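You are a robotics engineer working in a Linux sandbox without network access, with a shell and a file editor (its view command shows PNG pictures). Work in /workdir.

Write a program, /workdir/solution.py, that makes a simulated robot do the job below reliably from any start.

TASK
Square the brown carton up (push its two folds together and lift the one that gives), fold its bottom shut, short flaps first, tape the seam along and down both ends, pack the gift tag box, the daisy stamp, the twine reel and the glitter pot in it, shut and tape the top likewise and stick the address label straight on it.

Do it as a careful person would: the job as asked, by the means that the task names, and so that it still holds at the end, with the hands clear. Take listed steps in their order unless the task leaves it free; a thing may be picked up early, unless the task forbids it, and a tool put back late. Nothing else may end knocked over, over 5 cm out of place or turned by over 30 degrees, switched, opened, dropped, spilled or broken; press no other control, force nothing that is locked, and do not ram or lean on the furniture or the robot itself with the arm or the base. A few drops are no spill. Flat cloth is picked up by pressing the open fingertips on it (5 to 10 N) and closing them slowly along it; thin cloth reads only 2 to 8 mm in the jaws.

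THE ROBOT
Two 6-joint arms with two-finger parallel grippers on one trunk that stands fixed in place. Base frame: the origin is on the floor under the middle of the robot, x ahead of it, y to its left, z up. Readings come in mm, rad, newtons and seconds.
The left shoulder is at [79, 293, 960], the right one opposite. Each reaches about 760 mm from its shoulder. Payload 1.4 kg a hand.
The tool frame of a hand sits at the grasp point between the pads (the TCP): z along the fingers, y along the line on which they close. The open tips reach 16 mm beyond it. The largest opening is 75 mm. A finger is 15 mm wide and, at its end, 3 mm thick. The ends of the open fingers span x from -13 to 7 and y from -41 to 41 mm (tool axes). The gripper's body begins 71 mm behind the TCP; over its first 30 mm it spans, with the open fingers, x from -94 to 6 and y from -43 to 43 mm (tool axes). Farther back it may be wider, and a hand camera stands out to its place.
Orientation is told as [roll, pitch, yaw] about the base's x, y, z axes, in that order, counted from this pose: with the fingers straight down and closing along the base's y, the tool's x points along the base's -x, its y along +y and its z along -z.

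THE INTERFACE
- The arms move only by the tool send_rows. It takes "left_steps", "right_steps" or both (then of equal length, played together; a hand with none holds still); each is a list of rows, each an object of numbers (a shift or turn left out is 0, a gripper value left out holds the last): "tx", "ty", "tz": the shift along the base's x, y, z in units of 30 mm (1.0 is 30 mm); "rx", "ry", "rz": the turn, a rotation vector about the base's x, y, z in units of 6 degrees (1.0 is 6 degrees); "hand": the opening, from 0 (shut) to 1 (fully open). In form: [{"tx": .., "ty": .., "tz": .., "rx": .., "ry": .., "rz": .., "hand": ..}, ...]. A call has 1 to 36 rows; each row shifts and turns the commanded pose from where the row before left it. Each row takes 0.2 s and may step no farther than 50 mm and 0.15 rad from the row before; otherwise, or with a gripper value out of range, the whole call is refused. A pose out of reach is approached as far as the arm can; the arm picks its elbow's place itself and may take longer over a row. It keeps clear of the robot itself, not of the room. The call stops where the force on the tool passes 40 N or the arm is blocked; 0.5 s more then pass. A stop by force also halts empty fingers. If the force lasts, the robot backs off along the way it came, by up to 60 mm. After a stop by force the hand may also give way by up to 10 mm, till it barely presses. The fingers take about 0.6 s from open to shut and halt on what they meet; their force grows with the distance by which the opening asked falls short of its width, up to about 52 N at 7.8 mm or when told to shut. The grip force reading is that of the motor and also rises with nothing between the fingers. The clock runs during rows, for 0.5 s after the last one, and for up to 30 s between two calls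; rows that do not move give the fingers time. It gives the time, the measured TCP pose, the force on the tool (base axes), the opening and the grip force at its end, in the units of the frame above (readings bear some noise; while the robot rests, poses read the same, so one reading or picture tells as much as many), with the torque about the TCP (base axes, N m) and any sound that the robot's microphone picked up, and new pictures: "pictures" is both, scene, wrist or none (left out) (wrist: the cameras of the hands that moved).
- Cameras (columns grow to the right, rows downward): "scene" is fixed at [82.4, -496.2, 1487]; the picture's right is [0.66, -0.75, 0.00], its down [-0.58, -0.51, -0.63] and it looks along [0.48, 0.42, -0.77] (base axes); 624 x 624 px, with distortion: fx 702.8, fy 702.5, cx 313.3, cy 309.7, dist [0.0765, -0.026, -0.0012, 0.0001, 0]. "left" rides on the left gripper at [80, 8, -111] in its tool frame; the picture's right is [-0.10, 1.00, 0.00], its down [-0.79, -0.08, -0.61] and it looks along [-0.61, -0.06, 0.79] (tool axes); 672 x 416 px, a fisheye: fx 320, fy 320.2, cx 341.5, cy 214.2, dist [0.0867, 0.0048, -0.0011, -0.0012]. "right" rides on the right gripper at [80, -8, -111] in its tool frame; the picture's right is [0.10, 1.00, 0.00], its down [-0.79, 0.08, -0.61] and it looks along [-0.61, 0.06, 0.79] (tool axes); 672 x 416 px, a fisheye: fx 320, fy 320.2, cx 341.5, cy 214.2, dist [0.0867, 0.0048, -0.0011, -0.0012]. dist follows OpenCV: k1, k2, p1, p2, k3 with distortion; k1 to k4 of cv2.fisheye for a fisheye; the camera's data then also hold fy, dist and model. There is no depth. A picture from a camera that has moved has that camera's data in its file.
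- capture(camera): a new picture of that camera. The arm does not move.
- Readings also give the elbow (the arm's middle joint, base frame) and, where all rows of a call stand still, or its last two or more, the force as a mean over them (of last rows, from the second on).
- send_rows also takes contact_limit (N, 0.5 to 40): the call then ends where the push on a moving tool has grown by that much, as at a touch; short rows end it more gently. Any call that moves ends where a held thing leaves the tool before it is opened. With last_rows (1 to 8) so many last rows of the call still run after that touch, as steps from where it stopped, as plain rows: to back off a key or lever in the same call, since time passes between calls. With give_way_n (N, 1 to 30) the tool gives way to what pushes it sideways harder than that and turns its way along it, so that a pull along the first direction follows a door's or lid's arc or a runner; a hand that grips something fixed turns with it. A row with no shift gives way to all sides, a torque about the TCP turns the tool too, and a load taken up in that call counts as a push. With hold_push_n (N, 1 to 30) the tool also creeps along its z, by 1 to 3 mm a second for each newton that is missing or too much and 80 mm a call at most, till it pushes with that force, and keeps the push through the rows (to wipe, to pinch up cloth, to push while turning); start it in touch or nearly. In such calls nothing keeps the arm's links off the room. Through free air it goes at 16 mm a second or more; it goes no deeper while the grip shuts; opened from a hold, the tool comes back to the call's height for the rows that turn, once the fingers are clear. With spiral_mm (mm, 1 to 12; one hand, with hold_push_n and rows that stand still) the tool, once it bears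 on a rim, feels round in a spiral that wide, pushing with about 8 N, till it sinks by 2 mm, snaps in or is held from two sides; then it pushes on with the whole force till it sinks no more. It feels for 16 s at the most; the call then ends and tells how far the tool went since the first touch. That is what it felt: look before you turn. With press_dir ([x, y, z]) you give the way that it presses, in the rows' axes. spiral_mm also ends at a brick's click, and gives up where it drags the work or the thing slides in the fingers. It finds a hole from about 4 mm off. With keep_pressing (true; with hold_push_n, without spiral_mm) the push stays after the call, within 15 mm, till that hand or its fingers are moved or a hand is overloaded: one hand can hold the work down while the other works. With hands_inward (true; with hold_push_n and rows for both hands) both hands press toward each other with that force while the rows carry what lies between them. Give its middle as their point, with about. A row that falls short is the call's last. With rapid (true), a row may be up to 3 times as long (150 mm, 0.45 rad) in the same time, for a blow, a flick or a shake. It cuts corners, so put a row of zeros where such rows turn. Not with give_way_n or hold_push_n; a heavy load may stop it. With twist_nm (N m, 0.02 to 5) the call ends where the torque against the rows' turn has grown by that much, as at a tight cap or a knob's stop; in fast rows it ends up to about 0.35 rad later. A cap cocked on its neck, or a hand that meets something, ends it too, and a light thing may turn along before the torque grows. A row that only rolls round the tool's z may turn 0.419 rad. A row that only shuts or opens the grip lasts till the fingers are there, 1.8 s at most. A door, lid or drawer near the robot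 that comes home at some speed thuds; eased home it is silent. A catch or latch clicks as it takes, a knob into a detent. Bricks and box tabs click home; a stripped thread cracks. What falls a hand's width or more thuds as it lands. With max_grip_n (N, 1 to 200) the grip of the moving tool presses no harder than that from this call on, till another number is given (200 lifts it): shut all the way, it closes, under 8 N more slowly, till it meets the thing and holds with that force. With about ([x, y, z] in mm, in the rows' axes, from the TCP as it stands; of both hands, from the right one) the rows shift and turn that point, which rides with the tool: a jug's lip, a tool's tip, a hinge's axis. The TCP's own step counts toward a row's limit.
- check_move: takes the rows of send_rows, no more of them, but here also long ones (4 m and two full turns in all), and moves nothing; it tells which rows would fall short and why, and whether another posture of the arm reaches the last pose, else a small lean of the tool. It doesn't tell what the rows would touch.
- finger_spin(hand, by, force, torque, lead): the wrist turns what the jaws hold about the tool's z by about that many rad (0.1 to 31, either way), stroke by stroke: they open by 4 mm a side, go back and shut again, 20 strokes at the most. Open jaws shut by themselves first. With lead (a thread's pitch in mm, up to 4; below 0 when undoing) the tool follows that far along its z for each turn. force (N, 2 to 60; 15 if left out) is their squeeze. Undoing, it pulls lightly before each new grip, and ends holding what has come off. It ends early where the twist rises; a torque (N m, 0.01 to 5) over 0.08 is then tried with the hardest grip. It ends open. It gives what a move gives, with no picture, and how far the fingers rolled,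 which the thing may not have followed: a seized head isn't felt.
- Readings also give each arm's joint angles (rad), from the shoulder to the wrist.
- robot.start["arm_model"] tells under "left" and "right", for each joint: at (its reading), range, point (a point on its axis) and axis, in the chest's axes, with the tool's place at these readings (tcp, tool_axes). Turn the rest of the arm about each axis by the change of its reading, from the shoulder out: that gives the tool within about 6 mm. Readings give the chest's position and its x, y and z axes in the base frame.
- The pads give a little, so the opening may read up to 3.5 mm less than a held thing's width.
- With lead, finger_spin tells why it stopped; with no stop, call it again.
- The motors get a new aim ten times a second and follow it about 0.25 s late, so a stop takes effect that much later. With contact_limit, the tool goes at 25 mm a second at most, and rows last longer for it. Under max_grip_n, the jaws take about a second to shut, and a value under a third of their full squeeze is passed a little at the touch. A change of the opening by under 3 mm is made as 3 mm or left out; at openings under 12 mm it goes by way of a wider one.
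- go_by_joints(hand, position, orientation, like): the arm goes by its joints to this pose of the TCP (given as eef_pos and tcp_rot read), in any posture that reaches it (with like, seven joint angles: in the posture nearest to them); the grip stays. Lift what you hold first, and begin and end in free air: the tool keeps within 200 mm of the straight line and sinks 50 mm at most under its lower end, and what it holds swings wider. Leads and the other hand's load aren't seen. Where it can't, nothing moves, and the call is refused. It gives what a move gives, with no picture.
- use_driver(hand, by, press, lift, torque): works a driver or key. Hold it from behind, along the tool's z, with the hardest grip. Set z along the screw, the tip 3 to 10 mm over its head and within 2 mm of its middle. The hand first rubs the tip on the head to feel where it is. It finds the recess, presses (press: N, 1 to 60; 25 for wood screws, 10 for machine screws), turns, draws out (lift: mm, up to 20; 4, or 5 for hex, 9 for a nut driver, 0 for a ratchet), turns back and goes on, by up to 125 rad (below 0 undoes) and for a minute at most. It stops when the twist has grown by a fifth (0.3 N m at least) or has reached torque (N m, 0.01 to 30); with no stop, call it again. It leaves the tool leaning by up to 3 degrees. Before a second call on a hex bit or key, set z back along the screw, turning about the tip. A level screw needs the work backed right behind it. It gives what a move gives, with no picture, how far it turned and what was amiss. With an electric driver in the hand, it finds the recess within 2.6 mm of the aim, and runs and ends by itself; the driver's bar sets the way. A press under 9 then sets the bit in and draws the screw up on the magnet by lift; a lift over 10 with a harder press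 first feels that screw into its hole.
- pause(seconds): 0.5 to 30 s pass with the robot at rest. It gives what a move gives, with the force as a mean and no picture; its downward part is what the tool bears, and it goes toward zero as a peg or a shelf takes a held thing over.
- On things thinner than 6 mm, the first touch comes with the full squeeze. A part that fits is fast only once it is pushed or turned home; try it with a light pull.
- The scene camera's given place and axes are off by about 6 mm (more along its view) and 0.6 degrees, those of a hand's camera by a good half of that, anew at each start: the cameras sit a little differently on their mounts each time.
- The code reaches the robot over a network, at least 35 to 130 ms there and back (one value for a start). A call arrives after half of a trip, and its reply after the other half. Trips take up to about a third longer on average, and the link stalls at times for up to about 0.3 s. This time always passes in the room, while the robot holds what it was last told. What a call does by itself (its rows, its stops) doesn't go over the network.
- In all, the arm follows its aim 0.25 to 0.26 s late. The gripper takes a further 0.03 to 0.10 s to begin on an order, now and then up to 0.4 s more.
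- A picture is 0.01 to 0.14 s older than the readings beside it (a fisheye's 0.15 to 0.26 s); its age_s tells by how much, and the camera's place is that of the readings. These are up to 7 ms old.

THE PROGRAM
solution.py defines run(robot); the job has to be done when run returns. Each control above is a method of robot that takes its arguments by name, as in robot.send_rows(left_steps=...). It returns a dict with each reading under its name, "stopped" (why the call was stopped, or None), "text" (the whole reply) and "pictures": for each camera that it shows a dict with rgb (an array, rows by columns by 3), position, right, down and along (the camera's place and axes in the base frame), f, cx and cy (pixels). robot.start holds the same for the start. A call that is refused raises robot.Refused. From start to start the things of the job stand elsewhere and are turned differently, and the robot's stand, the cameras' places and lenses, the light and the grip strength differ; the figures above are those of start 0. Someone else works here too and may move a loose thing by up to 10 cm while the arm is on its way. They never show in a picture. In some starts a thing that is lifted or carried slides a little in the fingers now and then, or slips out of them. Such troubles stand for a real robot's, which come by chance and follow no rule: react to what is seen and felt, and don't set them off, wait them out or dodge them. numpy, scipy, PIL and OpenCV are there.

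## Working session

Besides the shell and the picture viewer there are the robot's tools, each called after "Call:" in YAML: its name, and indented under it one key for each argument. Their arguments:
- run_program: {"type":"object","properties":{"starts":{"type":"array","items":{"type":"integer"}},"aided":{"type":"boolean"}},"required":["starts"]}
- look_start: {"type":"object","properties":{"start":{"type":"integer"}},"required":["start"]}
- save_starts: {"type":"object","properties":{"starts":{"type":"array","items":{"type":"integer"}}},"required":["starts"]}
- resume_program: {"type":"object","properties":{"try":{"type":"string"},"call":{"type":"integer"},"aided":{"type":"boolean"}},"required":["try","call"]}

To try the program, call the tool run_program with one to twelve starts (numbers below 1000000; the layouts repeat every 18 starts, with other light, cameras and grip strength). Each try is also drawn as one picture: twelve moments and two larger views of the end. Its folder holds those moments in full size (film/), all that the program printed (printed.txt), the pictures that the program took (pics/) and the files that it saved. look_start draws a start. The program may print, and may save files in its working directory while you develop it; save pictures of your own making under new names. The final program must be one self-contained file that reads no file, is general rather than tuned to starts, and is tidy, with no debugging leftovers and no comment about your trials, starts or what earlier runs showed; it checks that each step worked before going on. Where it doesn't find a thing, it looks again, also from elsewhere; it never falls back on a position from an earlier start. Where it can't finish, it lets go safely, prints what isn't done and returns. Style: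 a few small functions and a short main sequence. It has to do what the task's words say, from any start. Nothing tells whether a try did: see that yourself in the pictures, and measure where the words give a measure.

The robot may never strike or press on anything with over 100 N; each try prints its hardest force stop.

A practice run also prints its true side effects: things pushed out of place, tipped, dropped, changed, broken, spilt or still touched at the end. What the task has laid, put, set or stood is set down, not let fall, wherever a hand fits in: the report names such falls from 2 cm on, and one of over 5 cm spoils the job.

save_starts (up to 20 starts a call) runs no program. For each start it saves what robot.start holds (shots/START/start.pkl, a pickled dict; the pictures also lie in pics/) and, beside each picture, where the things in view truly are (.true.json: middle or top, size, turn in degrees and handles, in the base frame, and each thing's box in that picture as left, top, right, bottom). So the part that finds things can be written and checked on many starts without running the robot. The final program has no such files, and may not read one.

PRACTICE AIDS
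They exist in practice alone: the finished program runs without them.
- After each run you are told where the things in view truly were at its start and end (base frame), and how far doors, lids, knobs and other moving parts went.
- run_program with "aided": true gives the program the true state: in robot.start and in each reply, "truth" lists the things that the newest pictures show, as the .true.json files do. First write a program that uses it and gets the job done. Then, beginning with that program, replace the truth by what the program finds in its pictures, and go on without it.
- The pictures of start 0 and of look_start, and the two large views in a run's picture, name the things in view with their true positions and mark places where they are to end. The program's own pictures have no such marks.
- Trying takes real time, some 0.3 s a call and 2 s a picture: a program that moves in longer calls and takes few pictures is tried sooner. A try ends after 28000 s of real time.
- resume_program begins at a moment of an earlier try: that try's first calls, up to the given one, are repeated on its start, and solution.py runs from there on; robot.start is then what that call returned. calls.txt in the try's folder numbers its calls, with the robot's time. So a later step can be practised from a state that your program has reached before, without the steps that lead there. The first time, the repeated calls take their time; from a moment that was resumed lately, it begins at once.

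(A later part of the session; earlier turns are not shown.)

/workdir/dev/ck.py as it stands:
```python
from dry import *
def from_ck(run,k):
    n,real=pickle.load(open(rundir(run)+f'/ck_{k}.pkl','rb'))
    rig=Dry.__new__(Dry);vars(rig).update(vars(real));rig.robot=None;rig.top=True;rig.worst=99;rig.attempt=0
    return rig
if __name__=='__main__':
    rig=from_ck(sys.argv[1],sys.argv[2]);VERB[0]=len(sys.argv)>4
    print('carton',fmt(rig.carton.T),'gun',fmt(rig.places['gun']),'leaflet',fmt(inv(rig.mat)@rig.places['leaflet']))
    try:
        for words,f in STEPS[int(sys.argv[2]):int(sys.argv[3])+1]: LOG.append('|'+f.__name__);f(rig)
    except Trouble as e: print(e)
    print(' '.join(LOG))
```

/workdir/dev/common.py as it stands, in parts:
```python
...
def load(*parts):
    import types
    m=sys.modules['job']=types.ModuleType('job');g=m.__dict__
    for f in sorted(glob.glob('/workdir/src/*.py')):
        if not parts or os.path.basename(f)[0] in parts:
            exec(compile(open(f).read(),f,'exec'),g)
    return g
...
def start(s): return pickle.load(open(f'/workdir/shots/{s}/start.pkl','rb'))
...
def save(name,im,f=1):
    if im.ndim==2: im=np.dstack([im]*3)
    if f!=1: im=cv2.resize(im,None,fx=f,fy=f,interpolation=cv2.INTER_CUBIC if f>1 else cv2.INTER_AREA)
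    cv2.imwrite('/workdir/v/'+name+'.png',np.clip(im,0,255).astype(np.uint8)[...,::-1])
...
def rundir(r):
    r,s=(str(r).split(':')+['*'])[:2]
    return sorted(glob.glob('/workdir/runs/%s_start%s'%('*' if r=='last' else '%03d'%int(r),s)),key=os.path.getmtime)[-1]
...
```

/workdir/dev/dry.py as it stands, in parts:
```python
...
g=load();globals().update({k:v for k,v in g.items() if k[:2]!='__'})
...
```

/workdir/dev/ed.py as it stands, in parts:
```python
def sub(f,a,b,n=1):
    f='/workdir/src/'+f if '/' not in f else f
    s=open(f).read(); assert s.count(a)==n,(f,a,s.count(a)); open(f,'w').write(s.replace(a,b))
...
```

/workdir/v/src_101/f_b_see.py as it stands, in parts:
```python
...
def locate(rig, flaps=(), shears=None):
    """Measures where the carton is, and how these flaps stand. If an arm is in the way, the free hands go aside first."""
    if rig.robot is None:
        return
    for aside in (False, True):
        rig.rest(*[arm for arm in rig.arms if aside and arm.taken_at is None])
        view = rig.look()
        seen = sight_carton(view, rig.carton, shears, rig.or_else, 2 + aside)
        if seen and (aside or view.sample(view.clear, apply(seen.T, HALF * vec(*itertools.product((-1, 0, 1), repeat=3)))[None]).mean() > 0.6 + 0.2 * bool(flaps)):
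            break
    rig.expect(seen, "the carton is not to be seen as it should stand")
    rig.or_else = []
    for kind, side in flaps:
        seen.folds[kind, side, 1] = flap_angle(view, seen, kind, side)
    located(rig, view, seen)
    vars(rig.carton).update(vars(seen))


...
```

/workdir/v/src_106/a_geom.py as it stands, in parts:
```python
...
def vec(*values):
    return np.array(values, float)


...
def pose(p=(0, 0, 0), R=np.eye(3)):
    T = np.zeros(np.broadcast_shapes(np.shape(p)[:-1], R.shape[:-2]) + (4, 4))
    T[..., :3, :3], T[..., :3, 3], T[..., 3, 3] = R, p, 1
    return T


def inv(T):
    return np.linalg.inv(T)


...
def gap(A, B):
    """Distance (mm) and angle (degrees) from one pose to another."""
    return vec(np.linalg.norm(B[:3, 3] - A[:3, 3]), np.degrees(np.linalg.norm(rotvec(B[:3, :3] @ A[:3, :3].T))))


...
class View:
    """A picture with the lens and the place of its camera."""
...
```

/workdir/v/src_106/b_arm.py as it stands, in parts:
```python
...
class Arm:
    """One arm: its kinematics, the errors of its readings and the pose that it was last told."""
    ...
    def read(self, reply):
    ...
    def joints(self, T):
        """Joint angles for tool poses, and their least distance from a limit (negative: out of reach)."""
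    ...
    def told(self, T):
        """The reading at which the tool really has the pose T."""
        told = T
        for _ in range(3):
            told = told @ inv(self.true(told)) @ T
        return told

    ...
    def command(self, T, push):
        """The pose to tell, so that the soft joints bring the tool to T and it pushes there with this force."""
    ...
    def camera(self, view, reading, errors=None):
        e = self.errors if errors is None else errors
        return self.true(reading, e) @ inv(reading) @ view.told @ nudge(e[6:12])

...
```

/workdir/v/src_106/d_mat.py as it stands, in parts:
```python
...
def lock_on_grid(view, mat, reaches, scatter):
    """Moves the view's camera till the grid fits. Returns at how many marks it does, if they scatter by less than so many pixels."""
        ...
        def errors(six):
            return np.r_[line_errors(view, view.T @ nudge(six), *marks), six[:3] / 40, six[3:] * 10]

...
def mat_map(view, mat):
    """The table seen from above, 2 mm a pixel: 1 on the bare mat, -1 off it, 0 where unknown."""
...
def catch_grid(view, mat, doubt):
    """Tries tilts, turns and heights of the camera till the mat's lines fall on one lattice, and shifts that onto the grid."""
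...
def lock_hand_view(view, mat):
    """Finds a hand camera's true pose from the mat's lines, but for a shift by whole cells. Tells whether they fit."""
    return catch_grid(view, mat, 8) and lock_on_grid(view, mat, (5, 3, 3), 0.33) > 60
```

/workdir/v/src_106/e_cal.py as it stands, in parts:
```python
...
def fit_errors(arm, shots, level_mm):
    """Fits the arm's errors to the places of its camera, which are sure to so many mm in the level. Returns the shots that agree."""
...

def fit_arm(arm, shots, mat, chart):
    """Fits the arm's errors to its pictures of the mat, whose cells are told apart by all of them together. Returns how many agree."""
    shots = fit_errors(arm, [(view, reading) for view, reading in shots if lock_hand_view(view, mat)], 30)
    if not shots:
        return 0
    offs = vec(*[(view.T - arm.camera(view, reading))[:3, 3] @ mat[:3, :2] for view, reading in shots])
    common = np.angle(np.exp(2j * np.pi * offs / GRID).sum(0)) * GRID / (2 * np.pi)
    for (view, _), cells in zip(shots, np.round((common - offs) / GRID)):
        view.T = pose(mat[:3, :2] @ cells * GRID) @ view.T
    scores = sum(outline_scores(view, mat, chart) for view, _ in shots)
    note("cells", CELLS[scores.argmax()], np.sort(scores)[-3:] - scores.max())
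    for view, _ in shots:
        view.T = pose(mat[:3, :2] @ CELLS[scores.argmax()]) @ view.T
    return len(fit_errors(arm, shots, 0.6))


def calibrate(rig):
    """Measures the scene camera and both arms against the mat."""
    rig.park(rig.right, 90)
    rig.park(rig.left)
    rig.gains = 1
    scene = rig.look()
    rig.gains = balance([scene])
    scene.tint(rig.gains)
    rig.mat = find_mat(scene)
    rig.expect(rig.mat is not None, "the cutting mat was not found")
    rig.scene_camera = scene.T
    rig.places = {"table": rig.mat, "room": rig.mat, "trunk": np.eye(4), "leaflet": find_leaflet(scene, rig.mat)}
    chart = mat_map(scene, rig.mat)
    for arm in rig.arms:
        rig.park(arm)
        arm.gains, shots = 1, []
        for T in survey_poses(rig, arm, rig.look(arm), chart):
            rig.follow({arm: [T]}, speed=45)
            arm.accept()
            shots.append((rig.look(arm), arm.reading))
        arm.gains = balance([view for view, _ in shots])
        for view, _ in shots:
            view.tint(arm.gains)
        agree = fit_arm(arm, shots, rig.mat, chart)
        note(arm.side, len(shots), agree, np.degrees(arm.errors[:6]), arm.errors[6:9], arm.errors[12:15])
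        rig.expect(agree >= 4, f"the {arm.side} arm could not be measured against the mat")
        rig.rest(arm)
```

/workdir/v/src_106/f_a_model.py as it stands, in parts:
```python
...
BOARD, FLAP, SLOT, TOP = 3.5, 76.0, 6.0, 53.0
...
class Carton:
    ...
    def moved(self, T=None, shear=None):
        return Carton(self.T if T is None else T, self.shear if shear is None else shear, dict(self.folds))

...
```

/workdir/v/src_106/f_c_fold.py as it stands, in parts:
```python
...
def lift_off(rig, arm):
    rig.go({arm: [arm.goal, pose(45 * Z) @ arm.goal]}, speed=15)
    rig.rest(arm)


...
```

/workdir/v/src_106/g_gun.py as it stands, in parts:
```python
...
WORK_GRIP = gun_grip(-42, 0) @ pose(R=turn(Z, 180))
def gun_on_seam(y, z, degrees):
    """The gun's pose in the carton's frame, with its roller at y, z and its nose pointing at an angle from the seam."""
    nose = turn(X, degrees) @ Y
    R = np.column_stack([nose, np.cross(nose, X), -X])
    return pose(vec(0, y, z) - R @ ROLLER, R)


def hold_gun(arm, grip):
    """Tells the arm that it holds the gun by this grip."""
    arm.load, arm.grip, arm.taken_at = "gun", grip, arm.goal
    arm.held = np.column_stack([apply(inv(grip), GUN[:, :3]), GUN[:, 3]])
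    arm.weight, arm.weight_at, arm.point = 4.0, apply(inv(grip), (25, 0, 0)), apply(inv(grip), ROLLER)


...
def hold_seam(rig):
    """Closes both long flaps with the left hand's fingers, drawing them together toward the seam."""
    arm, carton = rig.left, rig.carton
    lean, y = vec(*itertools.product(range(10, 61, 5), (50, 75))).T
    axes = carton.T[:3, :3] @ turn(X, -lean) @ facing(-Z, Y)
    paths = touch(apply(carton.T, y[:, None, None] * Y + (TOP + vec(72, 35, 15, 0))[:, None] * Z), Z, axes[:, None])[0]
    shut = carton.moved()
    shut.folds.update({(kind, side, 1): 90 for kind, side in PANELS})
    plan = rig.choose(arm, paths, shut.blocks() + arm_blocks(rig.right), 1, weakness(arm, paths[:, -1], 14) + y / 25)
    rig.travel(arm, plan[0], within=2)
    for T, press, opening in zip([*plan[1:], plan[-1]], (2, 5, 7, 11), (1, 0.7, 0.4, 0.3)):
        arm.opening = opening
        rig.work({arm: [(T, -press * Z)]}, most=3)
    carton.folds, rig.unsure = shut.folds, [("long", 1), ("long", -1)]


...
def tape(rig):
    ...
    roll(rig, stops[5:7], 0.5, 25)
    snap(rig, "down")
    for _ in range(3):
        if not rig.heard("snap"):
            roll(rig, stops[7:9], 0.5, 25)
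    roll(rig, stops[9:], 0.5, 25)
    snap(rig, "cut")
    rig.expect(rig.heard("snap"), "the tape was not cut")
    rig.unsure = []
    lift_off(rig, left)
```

```bash
cd /workdir && python3 - <<'E'
from PIL import Image
import glob
ims=[]
for s in (127,128,131,132,135,138,139,141):
    fs=sorted(glob.glob(f'runs/106_start{s}/pics/*scene*.png'))
    ims.append(Image.open(fs[-1]).convert('RGB').crop((100,150,524,574)).resize((400,400)))
o=Image.new('RGB',(1600,800))
for k,i in enumerate(ims): o.paste(i,(400*(k%4),400*(k//4)))
o.save('v/b.png')
E
grep -h "label at" runs/106*/log.txt; cat src/d_mat.py
```

```text
[906] label at [33.   1.9 53. ] -89.60612652717116
[958] label at [30.7 -1.6 53. ] -90.17279995736767
[1005] label at [29.1 -1.3 53. ] -90.14947913618165
[954] label at [35.9  0.4 53. ] -91.05391669371137
[959] label at [35.9 -0.1 53. ] -90.01854106196556
[916] label at [36.   0.4 53. ] -89.77626525880004
[1000] label at [33.5 -1.8 53. ] -89.63261223909096
[976] label at [35.6 -4.5 53. ] -88.70161488099389


# ---------------------------------------------------------------- the cutting mat as a measuring target

MAT = vec(200, 230)
GRID = 20.0
CELLS = GRID * vec(*itertools.product(range(-2, 3), repeat=2))
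MAT_COLOUR = vec(83, 130, 108)


def hsv(rgb):
    """Hue in degrees, saturation and value from 0 to 1."""
    return cv2.split(cv2.cvtColor(cv2.GaussianBlur(rgb, (3, 3), 0).astype(np.float32) / 255, cv2.COLOR_RGB2HSV))


def green(view):
    h, s, v = hsv(view.rgb)
    return ((h > 115) & (h < 178) & (s > 0.17) & (v > 0.08)).astype(np.float32)


def balance(views):
    """The gains for red, green and blue that give the mat its usual colour in a camera's pictures."""
    return MAT_COLOUR / np.median(np.concatenate([view.rgb[green(view) > 0] for view in views] + [[MAT_COLOUR]]), axis=0)


def grid_marks(view, mat, reach):
    """Where the mat's lines show: points on them, their normals, and the pixels at which they were found."""
    nx, ny = np.round(MAT / GRID - 1, 1)
    xs, ys = GRID * np.arange(-nx, nx + 0.1), GRID * np.arange(-ny, ny + 0.1)
    points = [(x, y + GRID / 2, 0) for x in xs for y in ys[:-1]]
    normals = [X] * len(points)
    points += [(x + GRID / 2, y, 0) for x in xs[:-1] for y in ys]
    normals += [Y] * (len(points) - len(normals))
    points, normals = np.array(points), np.array(normals)
    across = np.arange(-reach - 3, reach + 3.01, 0.5)
    along = np.cross(Z, normals)[:, None, None] * np.linspace(-6, 6, 9)[:, None]
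    patch = apply(mat, points[:, None, None] + normals[:, None, None] * across[:, None, None] + along)
    clear = view.sample(green(view), patch).mean((1, 2)) > 0.97
    light = np.log(view.sample(view.rgb.astype(np.float32).sum(2), patch).mean(2) + 1)
    light = cv2.GaussianBlur(light, (0, 0), 1.2, sigmaY=0.01)
    ridge = light[:, 6:-6] - (light[:, :-12] + light[:, 12:]) / 2
    top = np.clip(ridge.argmax(1), 1, ridge.shape[1] - 2)
    a, b, c = (ridge[np.arange(len(top)), top + k] for k in (-1, 0, 1))
    offset = across[6:-6][top] + 0.25 * (a - c) / np.minimum(a - 2 * b + c, -1e-6)
    found, beside = (view.project(apply(mat, points + normals * (offset[:, None] + k))) for k in (0, GRID))
    good = clear & (b > 0.02) & (b >= a) & (b >= c) & (np.linalg.norm(found - beside, axis=1) > 7)
    return apply(mat, points[good]), normals[good] @ mat[:3, :3].T, found[good]


def line_errors(view, T, points, normals, pixels):
    """Pixel distances of found marks from the lines on which they belong."""
    at = view.project(points, T)
    tangent = unit(view.project(points + np.cross(Z, normals), T) - at + 1e-9)
    return (pixels - at)[:, 0] * tangent[:, 1] - (pixels - at)[:, 1] * tangent[:, 0]


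def lock_on_grid(view, mat, reaches, scatter):
    """Moves the view's camera till the grid fits. Returns at how many marks it does, if they scatter by less than so many pixels."""
    for reach in reaches:
        marks = grid_marks(view, mat, reach)
        if len(marks[0]) < 25:
            return 0

        def errors(six):
            return np.r_[line_errors(view, view.T @ nudge(six), *marks), six[:3] / 40, six[3:] * 10]

        fit = least_squares(errors, np.zeros(6), loss="cauchy", f_scale=reach / 6, x_scale=[1, 1, 1, 0.003, 0.003, 0.003])
        view.T = view.T @ nudge(fit.x)
    good = np.abs(fit.fun[:-6]) < 1.0
    return good.sum() if good.mean() > 0.7 and fit.fun[:-6][good].std() < scatter else 0


def find_mat(view):
    """The mat's pose, with x pointing away from the robot. Corrects the view's camera by the grid."""
    xs, ys = np.arange(0, 1100, 2.0), np.arange(-700, 800, 2.0)
    seen = view.rectify(green(view), pose((0, 0, TABLE)), xs, ys) > 0.5
    seen = cv2.morphologyEx(seen.astype(np.uint8), cv2.MORPH_OPEN, np.ones((3, 3)))
    rows, cols = np.nonzero(seen)
    if len(rows) < 3000:
        return None
    points = np.column_stack([xs[cols], ys[rows]])[::3]
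    best = 0, None
    for degrees in np.arange(-70, 70, 0.5):
        R = turn(Z, degrees)[:2, :2]
        score, middle = 0, []
        for values, half in zip((points @ R).T, MAT.astype(int)):
            counts = np.bincount((values + 1500).astype(int), minlength=3000).astype(float)
            rise = np.convolve(counts, np.r_[np.ones(6), -2 * np.ones(6)], "same")
            fall = np.convolve(counts, np.r_[-2 * np.ones(6), np.ones(6)], "same")
            both = rise[:-2 * half] + fall[2 * half:] + 0.1 * (counts.cumsum()[2 * half:] - counts.cumsum()[:-2 * half])
            score += both.max()
            middle.append(both.argmax() + half - 1500)
        if score > best[0]:
            best = score, flat_pose(*R @ middle, degrees)
    for degrees, shift in itertools.product((0, -2, 2, -4, 4), ((0, 0), (7, 0), (-7, 0), (0, 7), (0, -7))):
        view.T, mat = view.told, best[1] @ flat_pose(*shift, degrees, 0)
        if lock_on_grid(view, mat, (7, 4, 3), 0.2) > 100:
            break
    else:
        return None
    slip = view.told @ inv(view.T)
    yaw = flat_pose(0, 0, heading(slip), 0)
    moved = np.mean([apply(slip, p) - apply(yaw, p) for p in (mat[:3, 3], view.T[:3, 3])], axis=0)
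    back = pose(moved * (1, 1, 0), yaw[:3, :3])
    view.T = back @ view.T
    return back @ mat


def tan(view):
    h, s, v = hsv(view.rgb)
    return ((h > 15) & (h < 55) & (s > 0.2) & (v > 0.15)).astype(np.float32)


def mat_map(view, mat):
    """The table seen from above, 2 mm a pixel: 1 on the bare mat, -1 off it, 0 where unknown."""
    span = np.arange(-500, 500, 2.0)
    chart = view.rectify(green(view) - tan(view), mat, span, span)
    chart[np.abs(span) > MAT[1]] = -1
    chart[:, np.abs(span) > MAT[0]] = -1
    return chart


def catch_grid(view, mat, doubt):
    """Tries tilts, turns and heights of the camera till the mat's lines fall on one lattice, and shifts that onto the grid."""
    light = np.log(view.rgb.astype(np.float32).sum(2) + 1)
    ridge = cv2.GaussianBlur(light, (0, 0), 0.8) - cv2.GaussianBlur(light, (0, 0), 2.5)
    T = inv(mat) @ view.T
    rows, cols = np.nonzero((ridge > 0.012) & (cv2.erode(green(view), np.ones((11, 11))) > 0))
    if len(rows) < 300:
        return False
    rays = view.rays(np.column_stack([cols, rows])) @ mat[:3, :3]
    rays = rays[-rays[:, 2] > T[2, 3] / 520]
    rays = rays[::len(rays) // 700 + 1].astype(np.float32)
    tilts, best = np.arange(-doubt, doubt + 0.1), (-1,)
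    trials = [(turn(Z, yaw), T[2, 3] + lift) for yaw in tilts[::2] for lift in range(-21, 22, 7)]
    spread = np.float32([R[:2, :2] * height * 2 * np.pi / GRID for R, height in trials])
    for R in (turn(X, a) @ turn(Y, b) for a in tilts for b in tilts):
        d = rays @ R.T.astype(np.float32)
        phase = spread @ (d[:, :2] / -d[:, 2:]).T
        waves = np.cos(phase).sum(2) + 1j * np.sin(phase).sum(2)
        k = np.abs(waves).sum(1).argmax()
        if np.abs(waves[k]).sum() > best[0]:
            best = np.abs(waves[k]).sum(), trials[k][0] @ R, trials[k][1], np.angle(waves[k])
    _, R, height, phase = best
    place = T[:2, 3] + wrap(MAT - phase * GRID / (2 * np.pi) - T[:2, 3], GRID)
    view.T = mat @ pose((*place, height), R @ T[:3, :3])
    return True


def outline_scores(view, mat, chart):
    """How well the bare part of the mat fits the chart, for each shift of the camera by whole cells."""
    kind = (green(view) - tan(view))[2::4, 2::4]
    rows, cols = np.nonzero(kind)
    hits = apply(inv(mat), view.at_height(np.column_stack([cols, rows]) * 4 + 2, TABLE))[:, :2]
    return vec(*[ndimage.map_coordinates(chart, ((hits + shift + 500) / 2).T[::-1], order=0) @ kind[rows, cols] for shift in CELLS])


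def lock_hand_view(view, mat):
    """Finds a hand camera's true pose from the mat's lines, but for a shift by whole cells. Tells whether they fit."""
    return catch_grid(view, mat, 8) and lock_on_grid(view, mat, (5, 3, 3), 0.33) > 60
```

View /workdir/v/b.png

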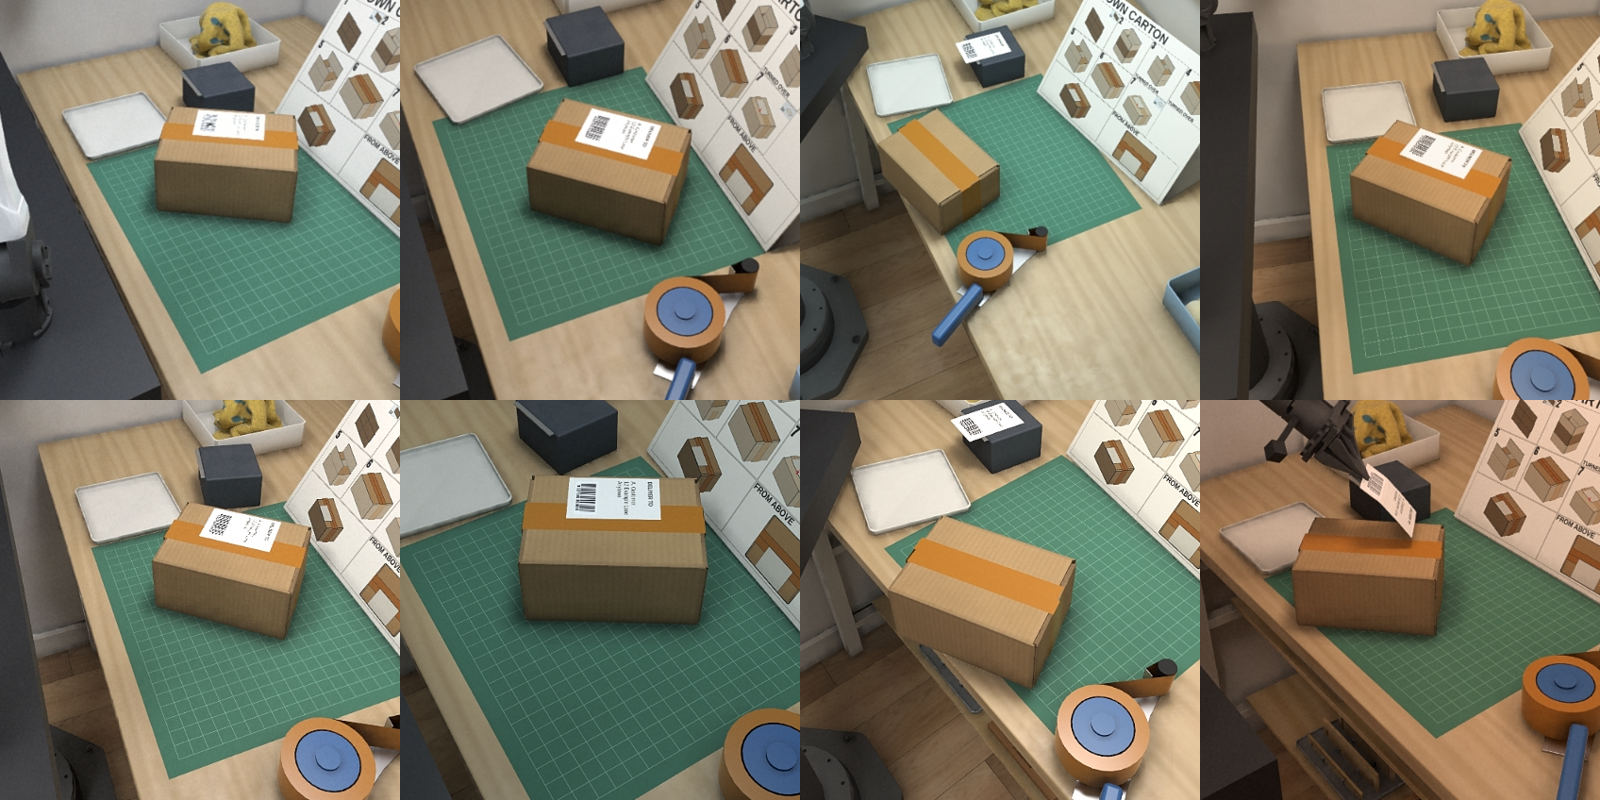

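```bash
cd /workdir && sed -n 513,517p runs/106_start140/calls.txt | cut -c1-500; ls runs/106_start140 | grep -v "^v_\|^ck_"; python3 - <<'E'
from PIL import Image
import glob
ims=[Image.open(f).convert('RGB').resize((400,248)) for s,n in ((140,slice(1,10)),(139,slice(2,10))) for f in sorted(glob.glob(f'runs/106_start{s}/pics/*right.png'))[n][-8:]]
o=Image.new('RGB',(1600,992))
for k,i in enumerate(ims): o.paste(i,(400*(k%4),248*(k//4)))
o.save('v/b.png')
E
cat src/a_geom.py | sed -n 1,151p
```

```text
513 1011.5 s send_rows
514 1012.4 s send_rows
515 1013.7 s send_rows
516 1015.9 s send_rows
517 1016.0 s capture
calls.txt
film
film.png
held.pkl
log.txt
pics
printed.txt
solution.py
trace.txt
truth.pkl
import copy
import itertools
import re

import cv2
import numpy as np
from scipy import ndimage, stats
from scipy.optimize import least_squares
from scipy.spatial import cKDTree
from scipy.spatial.transform import Rotation

TABLE = 740.0
X, Y, Z = np.eye(3)
DOWN = np.diag([-1.0, 1.0, -1.0])


class Trouble(Exception):
    """A step could not be done."""


# ---------------------------------------------------------------- geometry

def vec(*values):
    return np.array(values, float)


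def unit(v):
    return v / np.linalg.norm(v, axis=-1, keepdims=True)


def turn(axis, degrees):
    """The rotation about an axis by one angle, or by each of many."""
    K, a = np.cross(np.eye(3), axis), np.radians(degrees)[..., None, None]
    return np.eye(3) + np.sin(a) * K + (1 - np.cos(a)) * (K @ K)


def rotvec(R):
    return Rotation.from_matrix(R).as_rotvec()


def pose(p=(0, 0, 0), R=np.eye(3)):
    T = np.zeros(np.broadcast_shapes(np.shape(p)[:-1], R.shape[:-2]) + (4, 4))
    T[..., :3, :3], T[..., :3, 3], T[..., 3, 3] = R, p, 1
    return T


def inv(T):
    return np.linalg.inv(T)


def apply(T, points):
    return np.asarray(points, float) @ T[:3, :3].T + T[:3, 3]


def nudge(six):
    """The small motion given by a shift (mm) and a rotation vector (rad)."""
    return pose(six[:3], Rotation.from_rotvec(six[3:6]).as_matrix())


def flat_pose(x, y, degrees, z=TABLE):
    return pose(np.stack(np.broadcast_arrays(x, y, z), -1), turn(Z, degrees))


def heading(T):
    return np.degrees(np.arctan2(T[1, 0], T[0, 0]))


def wrap(degrees, period=360):
    return (degrees + period / 2) % period - period / 2


def between(A, B, share):
    R = Rotation.from_rotvec(share * rotvec(B[:3, :3] @ A[:3, :3].T)).as_matrix() @ A[:3, :3]
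    return pose(A[:3, 3] + share * (B[:3, 3] - A[:3, 3]), R)


def slide(start, goal, shares):
    return np.array([between(start, goal, share) for share in shares])


def gap(A, B):
    """Distance (mm) and angle (degrees) from one pose to another."""
    return vec(np.linalg.norm(B[:3, 3] - A[:3, 3]), np.degrees(np.linalg.norm(rotvec(B[:3, :3] @ A[:3, :3].T))))


def within(A, B, mm, degrees):
    return all(gap(A, B) < (mm, degrees))


class View:
    """A picture with the lens and the place of its camera."""

    def __init__(self, picture, T=None, gains=1):
        self.rgb = picture["rgb"]
        self.tint(gains)
        self.focal = vec(picture["f"], picture["fy"])
        self.centre = vec(picture["cx"], picture["cy"])
        self.dist = np.array(picture["dist"], float)
        self.fisheye = picture["model"] == "fisheye"
        axes = np.column_stack([picture[k] for k in ("right", "down", "along")])
        self.told = pose(picture["position"], Rotation.from_matrix(axes).as_matrix())
        self.T = self.told if T is None else T
        self.clear = np.ones(self.rgb.shape[:2], np.float32)

    def tint(self, gains):
        self.rgb = np.clip(self.rgb * np.float32(gains), 0, 255).astype(np.uint8)

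    def cover(self, centres, radii):
        """Marks the parts of the picture that these balls hide."""
        for pixel, size in zip(self.project(centres), radii * self.focal[0] / np.linalg.norm(centres - self.T[:3, 3], axis=1)):
            cv2.circle(self.clear, tuple(map(int, pixel)), int(size), 0, -1)

    def project(self, points, T=None):
        """Pixels of points; those behind the camera land far outside the picture."""
        p = apply(inv(self.T if T is None else T), points)
        x, y, z = p[..., 0], p[..., 1], p[..., 2]
        k = self.dist
        if self.fisheye:
            r = np.hypot(x, y) + 1e-9
            a = np.arctan2(r, z)
            s = a * (1 + k[0] * a**2 + k[1] * a**4 + k[2] * a**6 + k[3] * a**8) / r
            u, v, seen = x * s, y * s, a < 1.35
        else:
            x, y = x / np.maximum(z, 1), y / np.maximum(z, 1)
            r2 = x * x + y * y
            s = 1 + k[0] * r2 + k[1] * r2**2 + k[4] * r2**3
            u = x * s + 2 * k[2] * x * y + k[3] * (r2 + 2 * x * x)
            v = y * s + k[2] * (r2 + 2 * y * y) + 2 * k[3] * x * y
            seen = r2 < 1.2
        return np.where(seen[..., None], np.stack([u, v], -1) * self.focal + self.centre, -9999.0)

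    def rays(self, pixels):
        K = vec(self.focal[0], 0, self.centre[0], 0, self.focal[1], self.centre[1], 0, 0, 1).reshape(3, 3)
        undistort = cv2.fisheye.undistortPoints if self.fisheye else cv2.undistortPoints
        xy = undistort(np.asarray(pixels, float).reshape(-1, 1, 2), K, self.dist).reshape(-1, 2)
        return unit(np.column_stack([xy, np.ones(len(xy))])) @ self.T[:3, :3].T

    def at_height(self, pixels, z):
        d = self.rays(pixels)
        return self.T[:3, 3] + d * ((z - self.T[2, 3]) / d[:, 2:])

    def sample(self, image, points, T=None):
        px = self.project(points, T).astype(np.float32)
        px = px.reshape(px.shape[0], -1, 2)
        out = cv2.remap(image, px[..., 0], px[..., 1], cv2.INTER_LINEAR)
        return out.reshape(np.shape(points)[:-1] + image.shape[2:])

    def rectify(self, image, plane, xs, ys):
        """The image as it falls on the x-y plane of a frame: rows follow ys, columns xs."""
        gx, gy = np.meshgrid(xs, ys)
        return self.sample(image, apply(plane, np.stack([gx, gy, 0 * gx], -1)))
```

View /workdir/v/b.png

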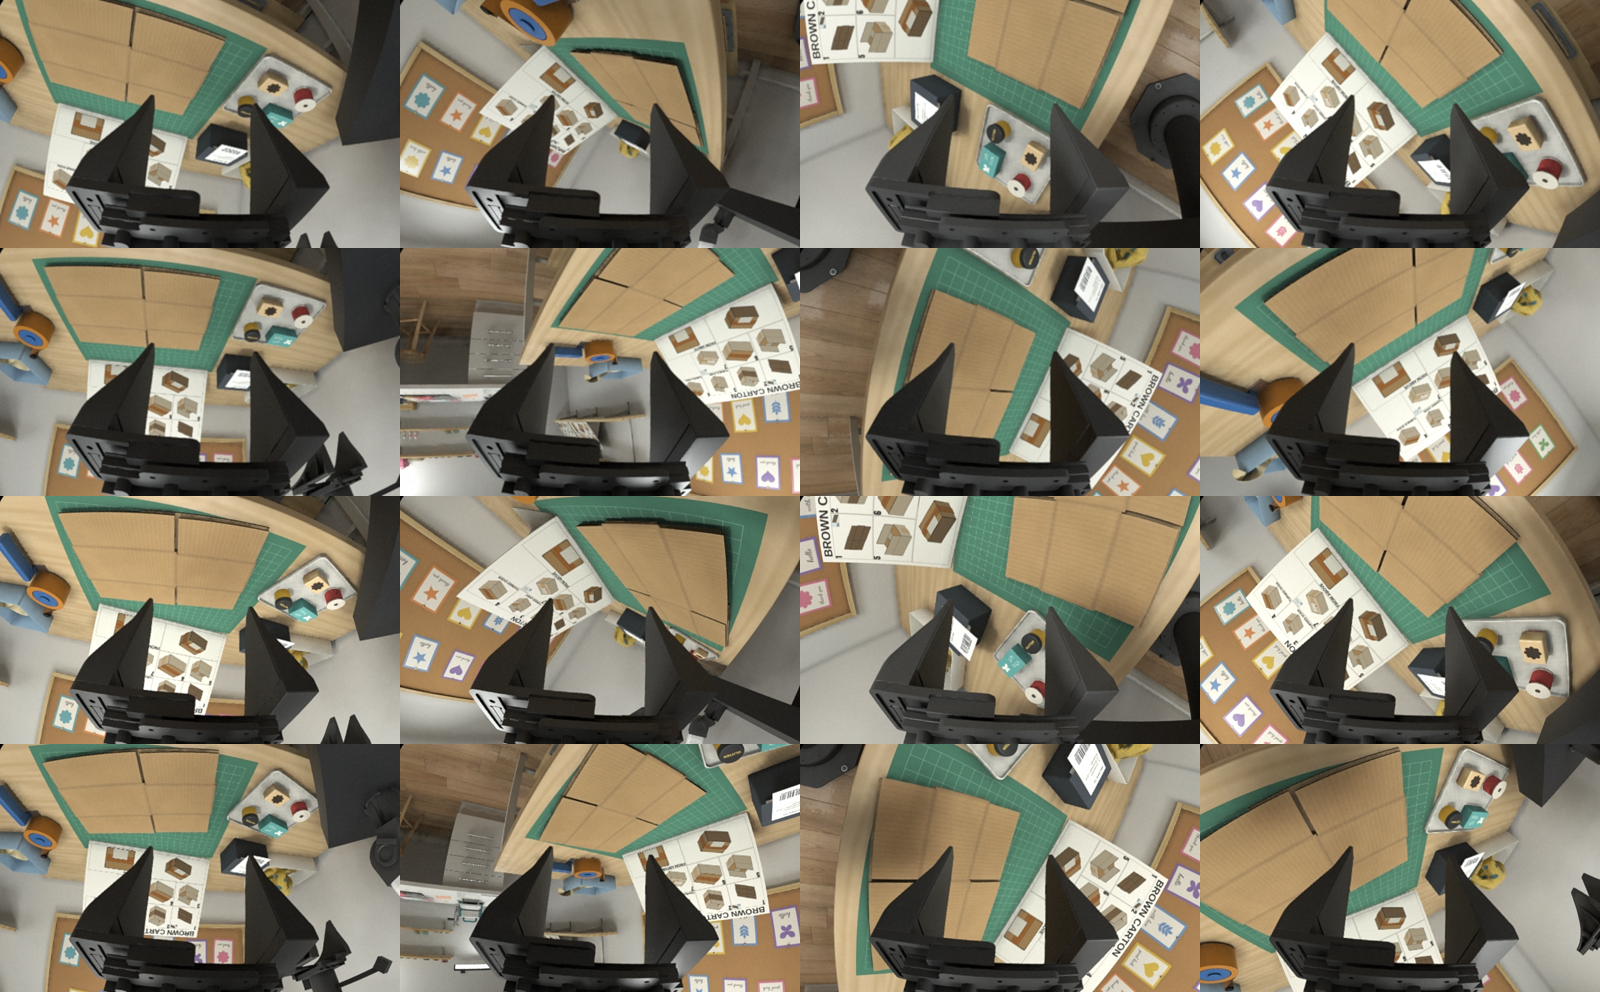

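```bash
cd /workdir/dev && cat > c140.py <<'E'
from ck import *
import glob,json
from PIL import Image
def pic(f):
    d=json.load(open(f[:-3]+'json'));d['rgb']=np.array(Image.open(f).convert('RGB'));return d
run=sys.argv[1];rig=from_ck(run,1);D=rundir(run)+'/pics/'
arm=rig.right
fs=sorted(glob.glob(D+'*right.png'))
v0=View(pic(fs[0]))
mount=pose((80,-8,-111),np.eye(3))
s0=start(0);a0=Arm('right');a0.read(s0);mount=inv(a0.reading)@View(s0['pictures']['right']).told
scene=View(pic(sorted(glob.glob(D+'*scene.png'))[1]),rig.scene_camera,rig.gains);chart=mat_map(scene,rig.mat)
final=arm.errors.copy()
def series(k): 
    out=[]
    for f in fs[2+9*k:10+9*k]:
        v=View(pic(f),gains=arm.gains);out.append((v,v.told@inv(mount)))
    return out
def show(n,t): print(n,'agree',t,np.degrees(arm.errors[:6]).round(1),arm.errors[6:9].round(1),arm.errors[12:15].round(1),flush=True)
def reset(shots):
    for v,r in shots: v.T=arm.camera(v,r)
    return shots
for k in range(int(sys.argv[2])):
    arm.errors=0*final;shots=series(k)
    for doubt in (8,2,2):
        counts=[]
        def lk(view,mat):
            n=catch_grid(view,mat,doubt) and lock_on_grid(view,mat,(5,3,3),0.33);counts.append(int(n));return n>(60 if doubt>2 else 40)
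        g['lock_hand_view']=lk
        t=fit_arm(arm,reset(shots),rig.mat,chart);show((k,doubt,counts),t)
E
(OMP_NUM_THREADS=1 python3 c140.py 106:140 3 > o1.txt 2>&1 & (OMP_NUM_THREADS=1 python3 c140.py 106:139 1;  OMP_NUM_THREADS=1 python3 c140.py 106:131 1; OMP_NUM_THREADS=1 python3 c140.py 105:122 2) > o2.txt 2>&1; wait); cat o1.txt o2.txt
```

```text
(0, 8, [119, 0, 104, 0, 121, 73, 0, 0]) agree 4 [ 0.2 -0.1  0.1  4.  -1.8 -0.8] [-0.3  1.8  7.5] [ 9.4  2.3 -1.2]
(0, 2, [119, 0, 118, 119, 119, 72, 164, 83]) agree 6 [ 0.2 -0.1  0.1  3.8 -1.7 -0.8] [0.1 1.5 7.6] [10.   1.4 -0.2]
(0, 2, [119, 0, 118, 121, 119, 72, 164, 83]) agree 6 [ 0.1 -0.1  0.1  3.8 -1.7 -0.8] [0.2 1.6 7.6] [ 9.7  1.6 -0.2]
(1, 8, [90, 0, 112, 120, 129, 48, 0, 0]) agree 3 [ 0.2 -0.3 -0.1  4.  -1.6 -0.9] [0.9 0.5 8.4] [9.8 2.1 0. ]
(1, 2, [119, 0, 129, 120, 125, 71, 151, 0]) agree 6 [ 0.2 -0.3 -0.   4.1 -1.5 -0.8] [-0.3  2.4  6. ] [11.4  3.4 -1.9]
(1, 2, [119, 0, 129, 120, 125, 69, 151, 0]) agree 6 [ 0.1 -0.3 -0.1  4.1 -1.5 -0.9] [-0.1  2.4  6.1] [10.6  3.4 -1.1]
(2, 8, [0, 0, 128, 71, 124, 74, 187, 57]) agree 3 [-0.1  0.1  0.2  3.9 -1.2 -1.4] [0.3 3.7 3.3] [ 7.4  6.7 -1.9]
(2, 2, [120, 38, 128, 118, 122, 74, 187, 77]) agree 5 [-0.1 -0.   0.1  3.9 -1.4 -1.2] [0.1 2.7 5.8] [ 7.6  4.7 -0.4]
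(2, 2, [120, 39, 128, 118, 122, 74, 186, 0]) agree 4 [-0.1  0.1  0.2  3.8 -1.3 -1.3] [-0.2  3.7  2.7] [ 8.1  6.6 -2. ]
(0, 8, [52, 0, 140, 118, 0, 103, 207, 131]) agree 5 [-0.2 -0.3  0.2  2.1 -1.  -0.8] [ 2.2 -3.   2.4] [11.9  4.8 -0.4]
(0, 2, [138, 78, 140, 145, 144, 129, 215, 0]) agree 7 [-0.2 -0.2  0.   2.2 -0.9 -0.7] [ 1.8 -3.2  2.7] [11.4  4.4  0.7]
(0, 2, [128, 77, 140, 144, 144, 129, 215, 0]) agree 7 [-0.2 -0.2  0.   2.2 -0.9 -0.7] [ 1.8 -3.1  2.7] [11.4  4.4  0.7]
(0, 8, [175, 0, 249, 140, 0, 107, 138, 118]) agree 5 [ 0.1 -0.5  0.2  0.4 -0.5  0.9] [ 2.2 -1.6 -2.9] [ 1.1 -2.4 -2.9]
(0, 2, [175, 0, 277, 140, 181, 107, 138, 129]) agree 7 [ 0.1 -0.5  0.3  0.4 -0.5  1. ] [ 1.6 -0.4 -2.7] [ 1.2 -1.8 -4.4]
(0, 2, [175, 0, 277, 140, 180, 107, 138, 128]) agree 7 [ 0.1 -0.5  0.3  0.4 -0.5  1. ] [ 1.6 -0.4 -2.7] [ 1.2 -1.7 -4.4]
(0, 8, [61, 0, 89, 84, 98, 74, 171, 0]) agree 5 [ 0.3  0.1  0.   3.9 -2.1 -0.8] [-0.3 -2.1  5.6] [  1.8 -12.6  -2.2]
(0, 2, [125, 0, 126, 131, 140, 84, 186, 94]) agree 7 [ 0.3  0.1  0.1  3.9 -1.7 -0.9] [ 0.5 -0.5  4.5] [  3.4 -13.5  -2.1]
(0, 2, [125, 0, 126, 131, 140, 83, 186, 93]) agree 7 [ 0.3  0.1  0.1  3.9 -1.7 -0.9] [ 0.5 -0.5  4.7] [  3.2 -13.5  -2. ]
(1, 8, [0, 0, 132, 70, 0, 66, 193, 0]) agree 3 [ 0.3  0.   0.3  3.6 -1.6 -1.1] [-0.1 -0.9  4.5] [  2.4 -14.1  -1.6]
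(1, 2, [110, 0, 144, 136, 141, 78, 211, 0]) agree 6 [ 0.2  0.1 -0.1  3.8 -1.5 -1.2] [ 0.4 -0.7  4.8] [  1.2 -13.6  -0.6]
(1, 2, [110, 0, 145, 137, 113, 78, 211, 0]) agree 6 [ 0.2  0.1  0.   3.8 -1.5 -1.2] [ 0.5 -0.8  5.1] [  0.7 -12.9  -1.5]
```

```bash
cd /workdir && python3 - <<'E'
import sys;sys.path.insert(0,'/workdir/dev')
from ed import *
sub('d_mat.py','''def lock_hand_view(view, mat):
    """Finds a hand camera's true pose from the mat's lines, but for a shift by whole cells. Tells whether they fit."""
    return catch_grid(view, mat, 8) and lock_on_grid(view, mat, (5, 3, 3), 0.33) > 60''','''def lock_hand_view(view, mat, doubt):
    """Finds a hand camera's true pose, known to so many degrees, from the mat's lines, but for a shift by whole cells. Tells whether they fit."""
    return catch_grid(view, mat, doubt) and lock_on_grid(view, mat, (5, 3, 3), 0.33) > 55''')
sub('e_cal.py','''def fit_arm(arm, shots, mat, chart):''','''def fit_arm(arm, shots, mat, chart, doubt):''')
sub('e_cal.py','''    shots = fit_errors(arm, [(view, reading) for view, reading in shots if lock_hand_view(view, mat)], 30)''','''    for view, reading in shots:
        view.T = arm.camera(view, reading)
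    shots = fit_errors(arm, [(view, reading) for view, reading in shots if lock_hand_view(view, mat, doubt)], 30)''')
sub('e_cal.py','''        agree = fit_arm(arm, shots, rig.mat, chart)
''','''        agree = fit_arm(arm, shots, rig.mat, chart, 8)
        if agree < len(shots):
            agree = fit_arm(arm, shots, rig.mat, chart, 2)
''')
sub('g_gun.py','''    carton.folds, rig.unsure = shut.folds, [("long", 1), ("long", -1)]''','''    rig.or_else, carton.folds = [carton.moved()], shut.folds''')
sub('g_gun.py','''    rig.unsure = []
    lift_off(rig, left)''','''    rig.or_else = []
    lift_off(rig, left)''')
E
cd dev; cat > s140.py <<'E'
from ck import *
import job
for run,ck,vs in (('106:140',7,['v_0517_trouble']),):
    rig=from_ck(run,ck);R=rig.right
    T=rig.carton.T
    hold_gun(R,WORK_GRIP)
    for stop in [(-168,TOP-48,268,0,0),(-120.5,TOP-48,268,6.5,0),(-120.5,TOP-16,264,6.5,0),(-120.5,TOP-16,264,6.5,3),(-120.5,TOP-16,264,9.5,0),(-120.5,TOP-16,264,0,0),(-99,TOP+12,256,1,-1),(-89,TOP+11,255,.5,-11),(-89,TOP+11,255,.5,-14),(120.5,TOP-48,224,-6,0),(120.5,TOP-48,255,-3,0)]:
        G=T@gun_on_seam(*stop[:3])@WORK_GRIP
        R.wanted=R.joints(R.told(G))[0];R.slack*=0
        push=T[:3,:3]@vec(0,*stop[3:])
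        C=R.command(G,push);q=R.joints(R.told(G))[0]
        print(stop,R.told(G)[:3,3].round(),(C-R.told(G))[:3,3].round(),gap(C,R.told(G)).round(1),np.degrees(R.joints(C)[0]-q).round(1),np.linalg.norm(R.push).round(1))
E
python3 s140.py
```

```text
(-168, 5.0, 268, 0, 0) [ 628.    4. 1087.] [-2. -2. 50.] [50.1  8.9] [ 0.  -2.  -1.4 -5.1 -0.2 -0.6] 0.0
(-120.5, 5.0, 268, 6.5, 0) [ 587.   27. 1087.] [-42.  33.  20.] [57.6 11.7] [ 2.8 -1.7 -0.5 -0.1  6.2  8.6] 6.5
(-120.5, 37.0, 264, 6.5, 0) [ 575.   33. 1120.] [-44.  32.  23.] [59.  11.5] [ 2.8 -1.8 -0.7 -0.5  6.2  8.5] 6.5
(-120.5, 37.0, 264, 6.5, 3) [ 575.   33. 1120.] [-47.  30.  58.] [80.6 11.7] [ 2.8 -3.2 -1.8 -4.3  6.   8.4] 7.2
(-120.5, 37.0, 264, 9.5, 0) [ 575.   33. 1120.] [-64.  45.  12.] [79.  18.2] [ 4.1 -1.8 -0.3  1.7  9.1 12.6] 9.4
(-120.5, 37.0, 264, 0, 0) [ 575.   33. 1120.] [-3. -2. 51.] [51.3  9.3] [ 0.  -1.9 -1.5 -5.4 -0.2 -0.8] 0.0
(-99, 65.0, 256, 1, -1) [ 533.   57. 1149.] [-8.  3. 36.] [37.2  6. ] [ 0.4 -1.4 -1.  -3.7  0.9  0.5] 1.4
(-89, 64.0, 255, 0.5, -11) [ 522.   63. 1147.] [ -8.   1. -77.] [77.4 14.4] [0.2 2.6 2.2 8.7 0.7 1.5] 9.7
(-89, 64.0, 255, 0.5, -14) [ 522.   63. 1147.] [ -7.   0. -77.] [77.4 14.3] [0.2 2.6 2.2 8.7 0.6 1.4] 9.7
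(120.5, 5.0, 224, -6, 0) [ 258.  214. 1052.] [ 39. -26.  38.] [60.1 12.7] [-2.6 -1.5 -0.9 -3.5 -5.8 -9.1] 6.0
(120.5, 5.0, 255, -3, 0) [ 340.  168. 1089.] [ 20. -15.  54.] [59.3 11.5] [-1.3 -1.7 -1.5 -6.  -2.9 -5.3] 3.0
```

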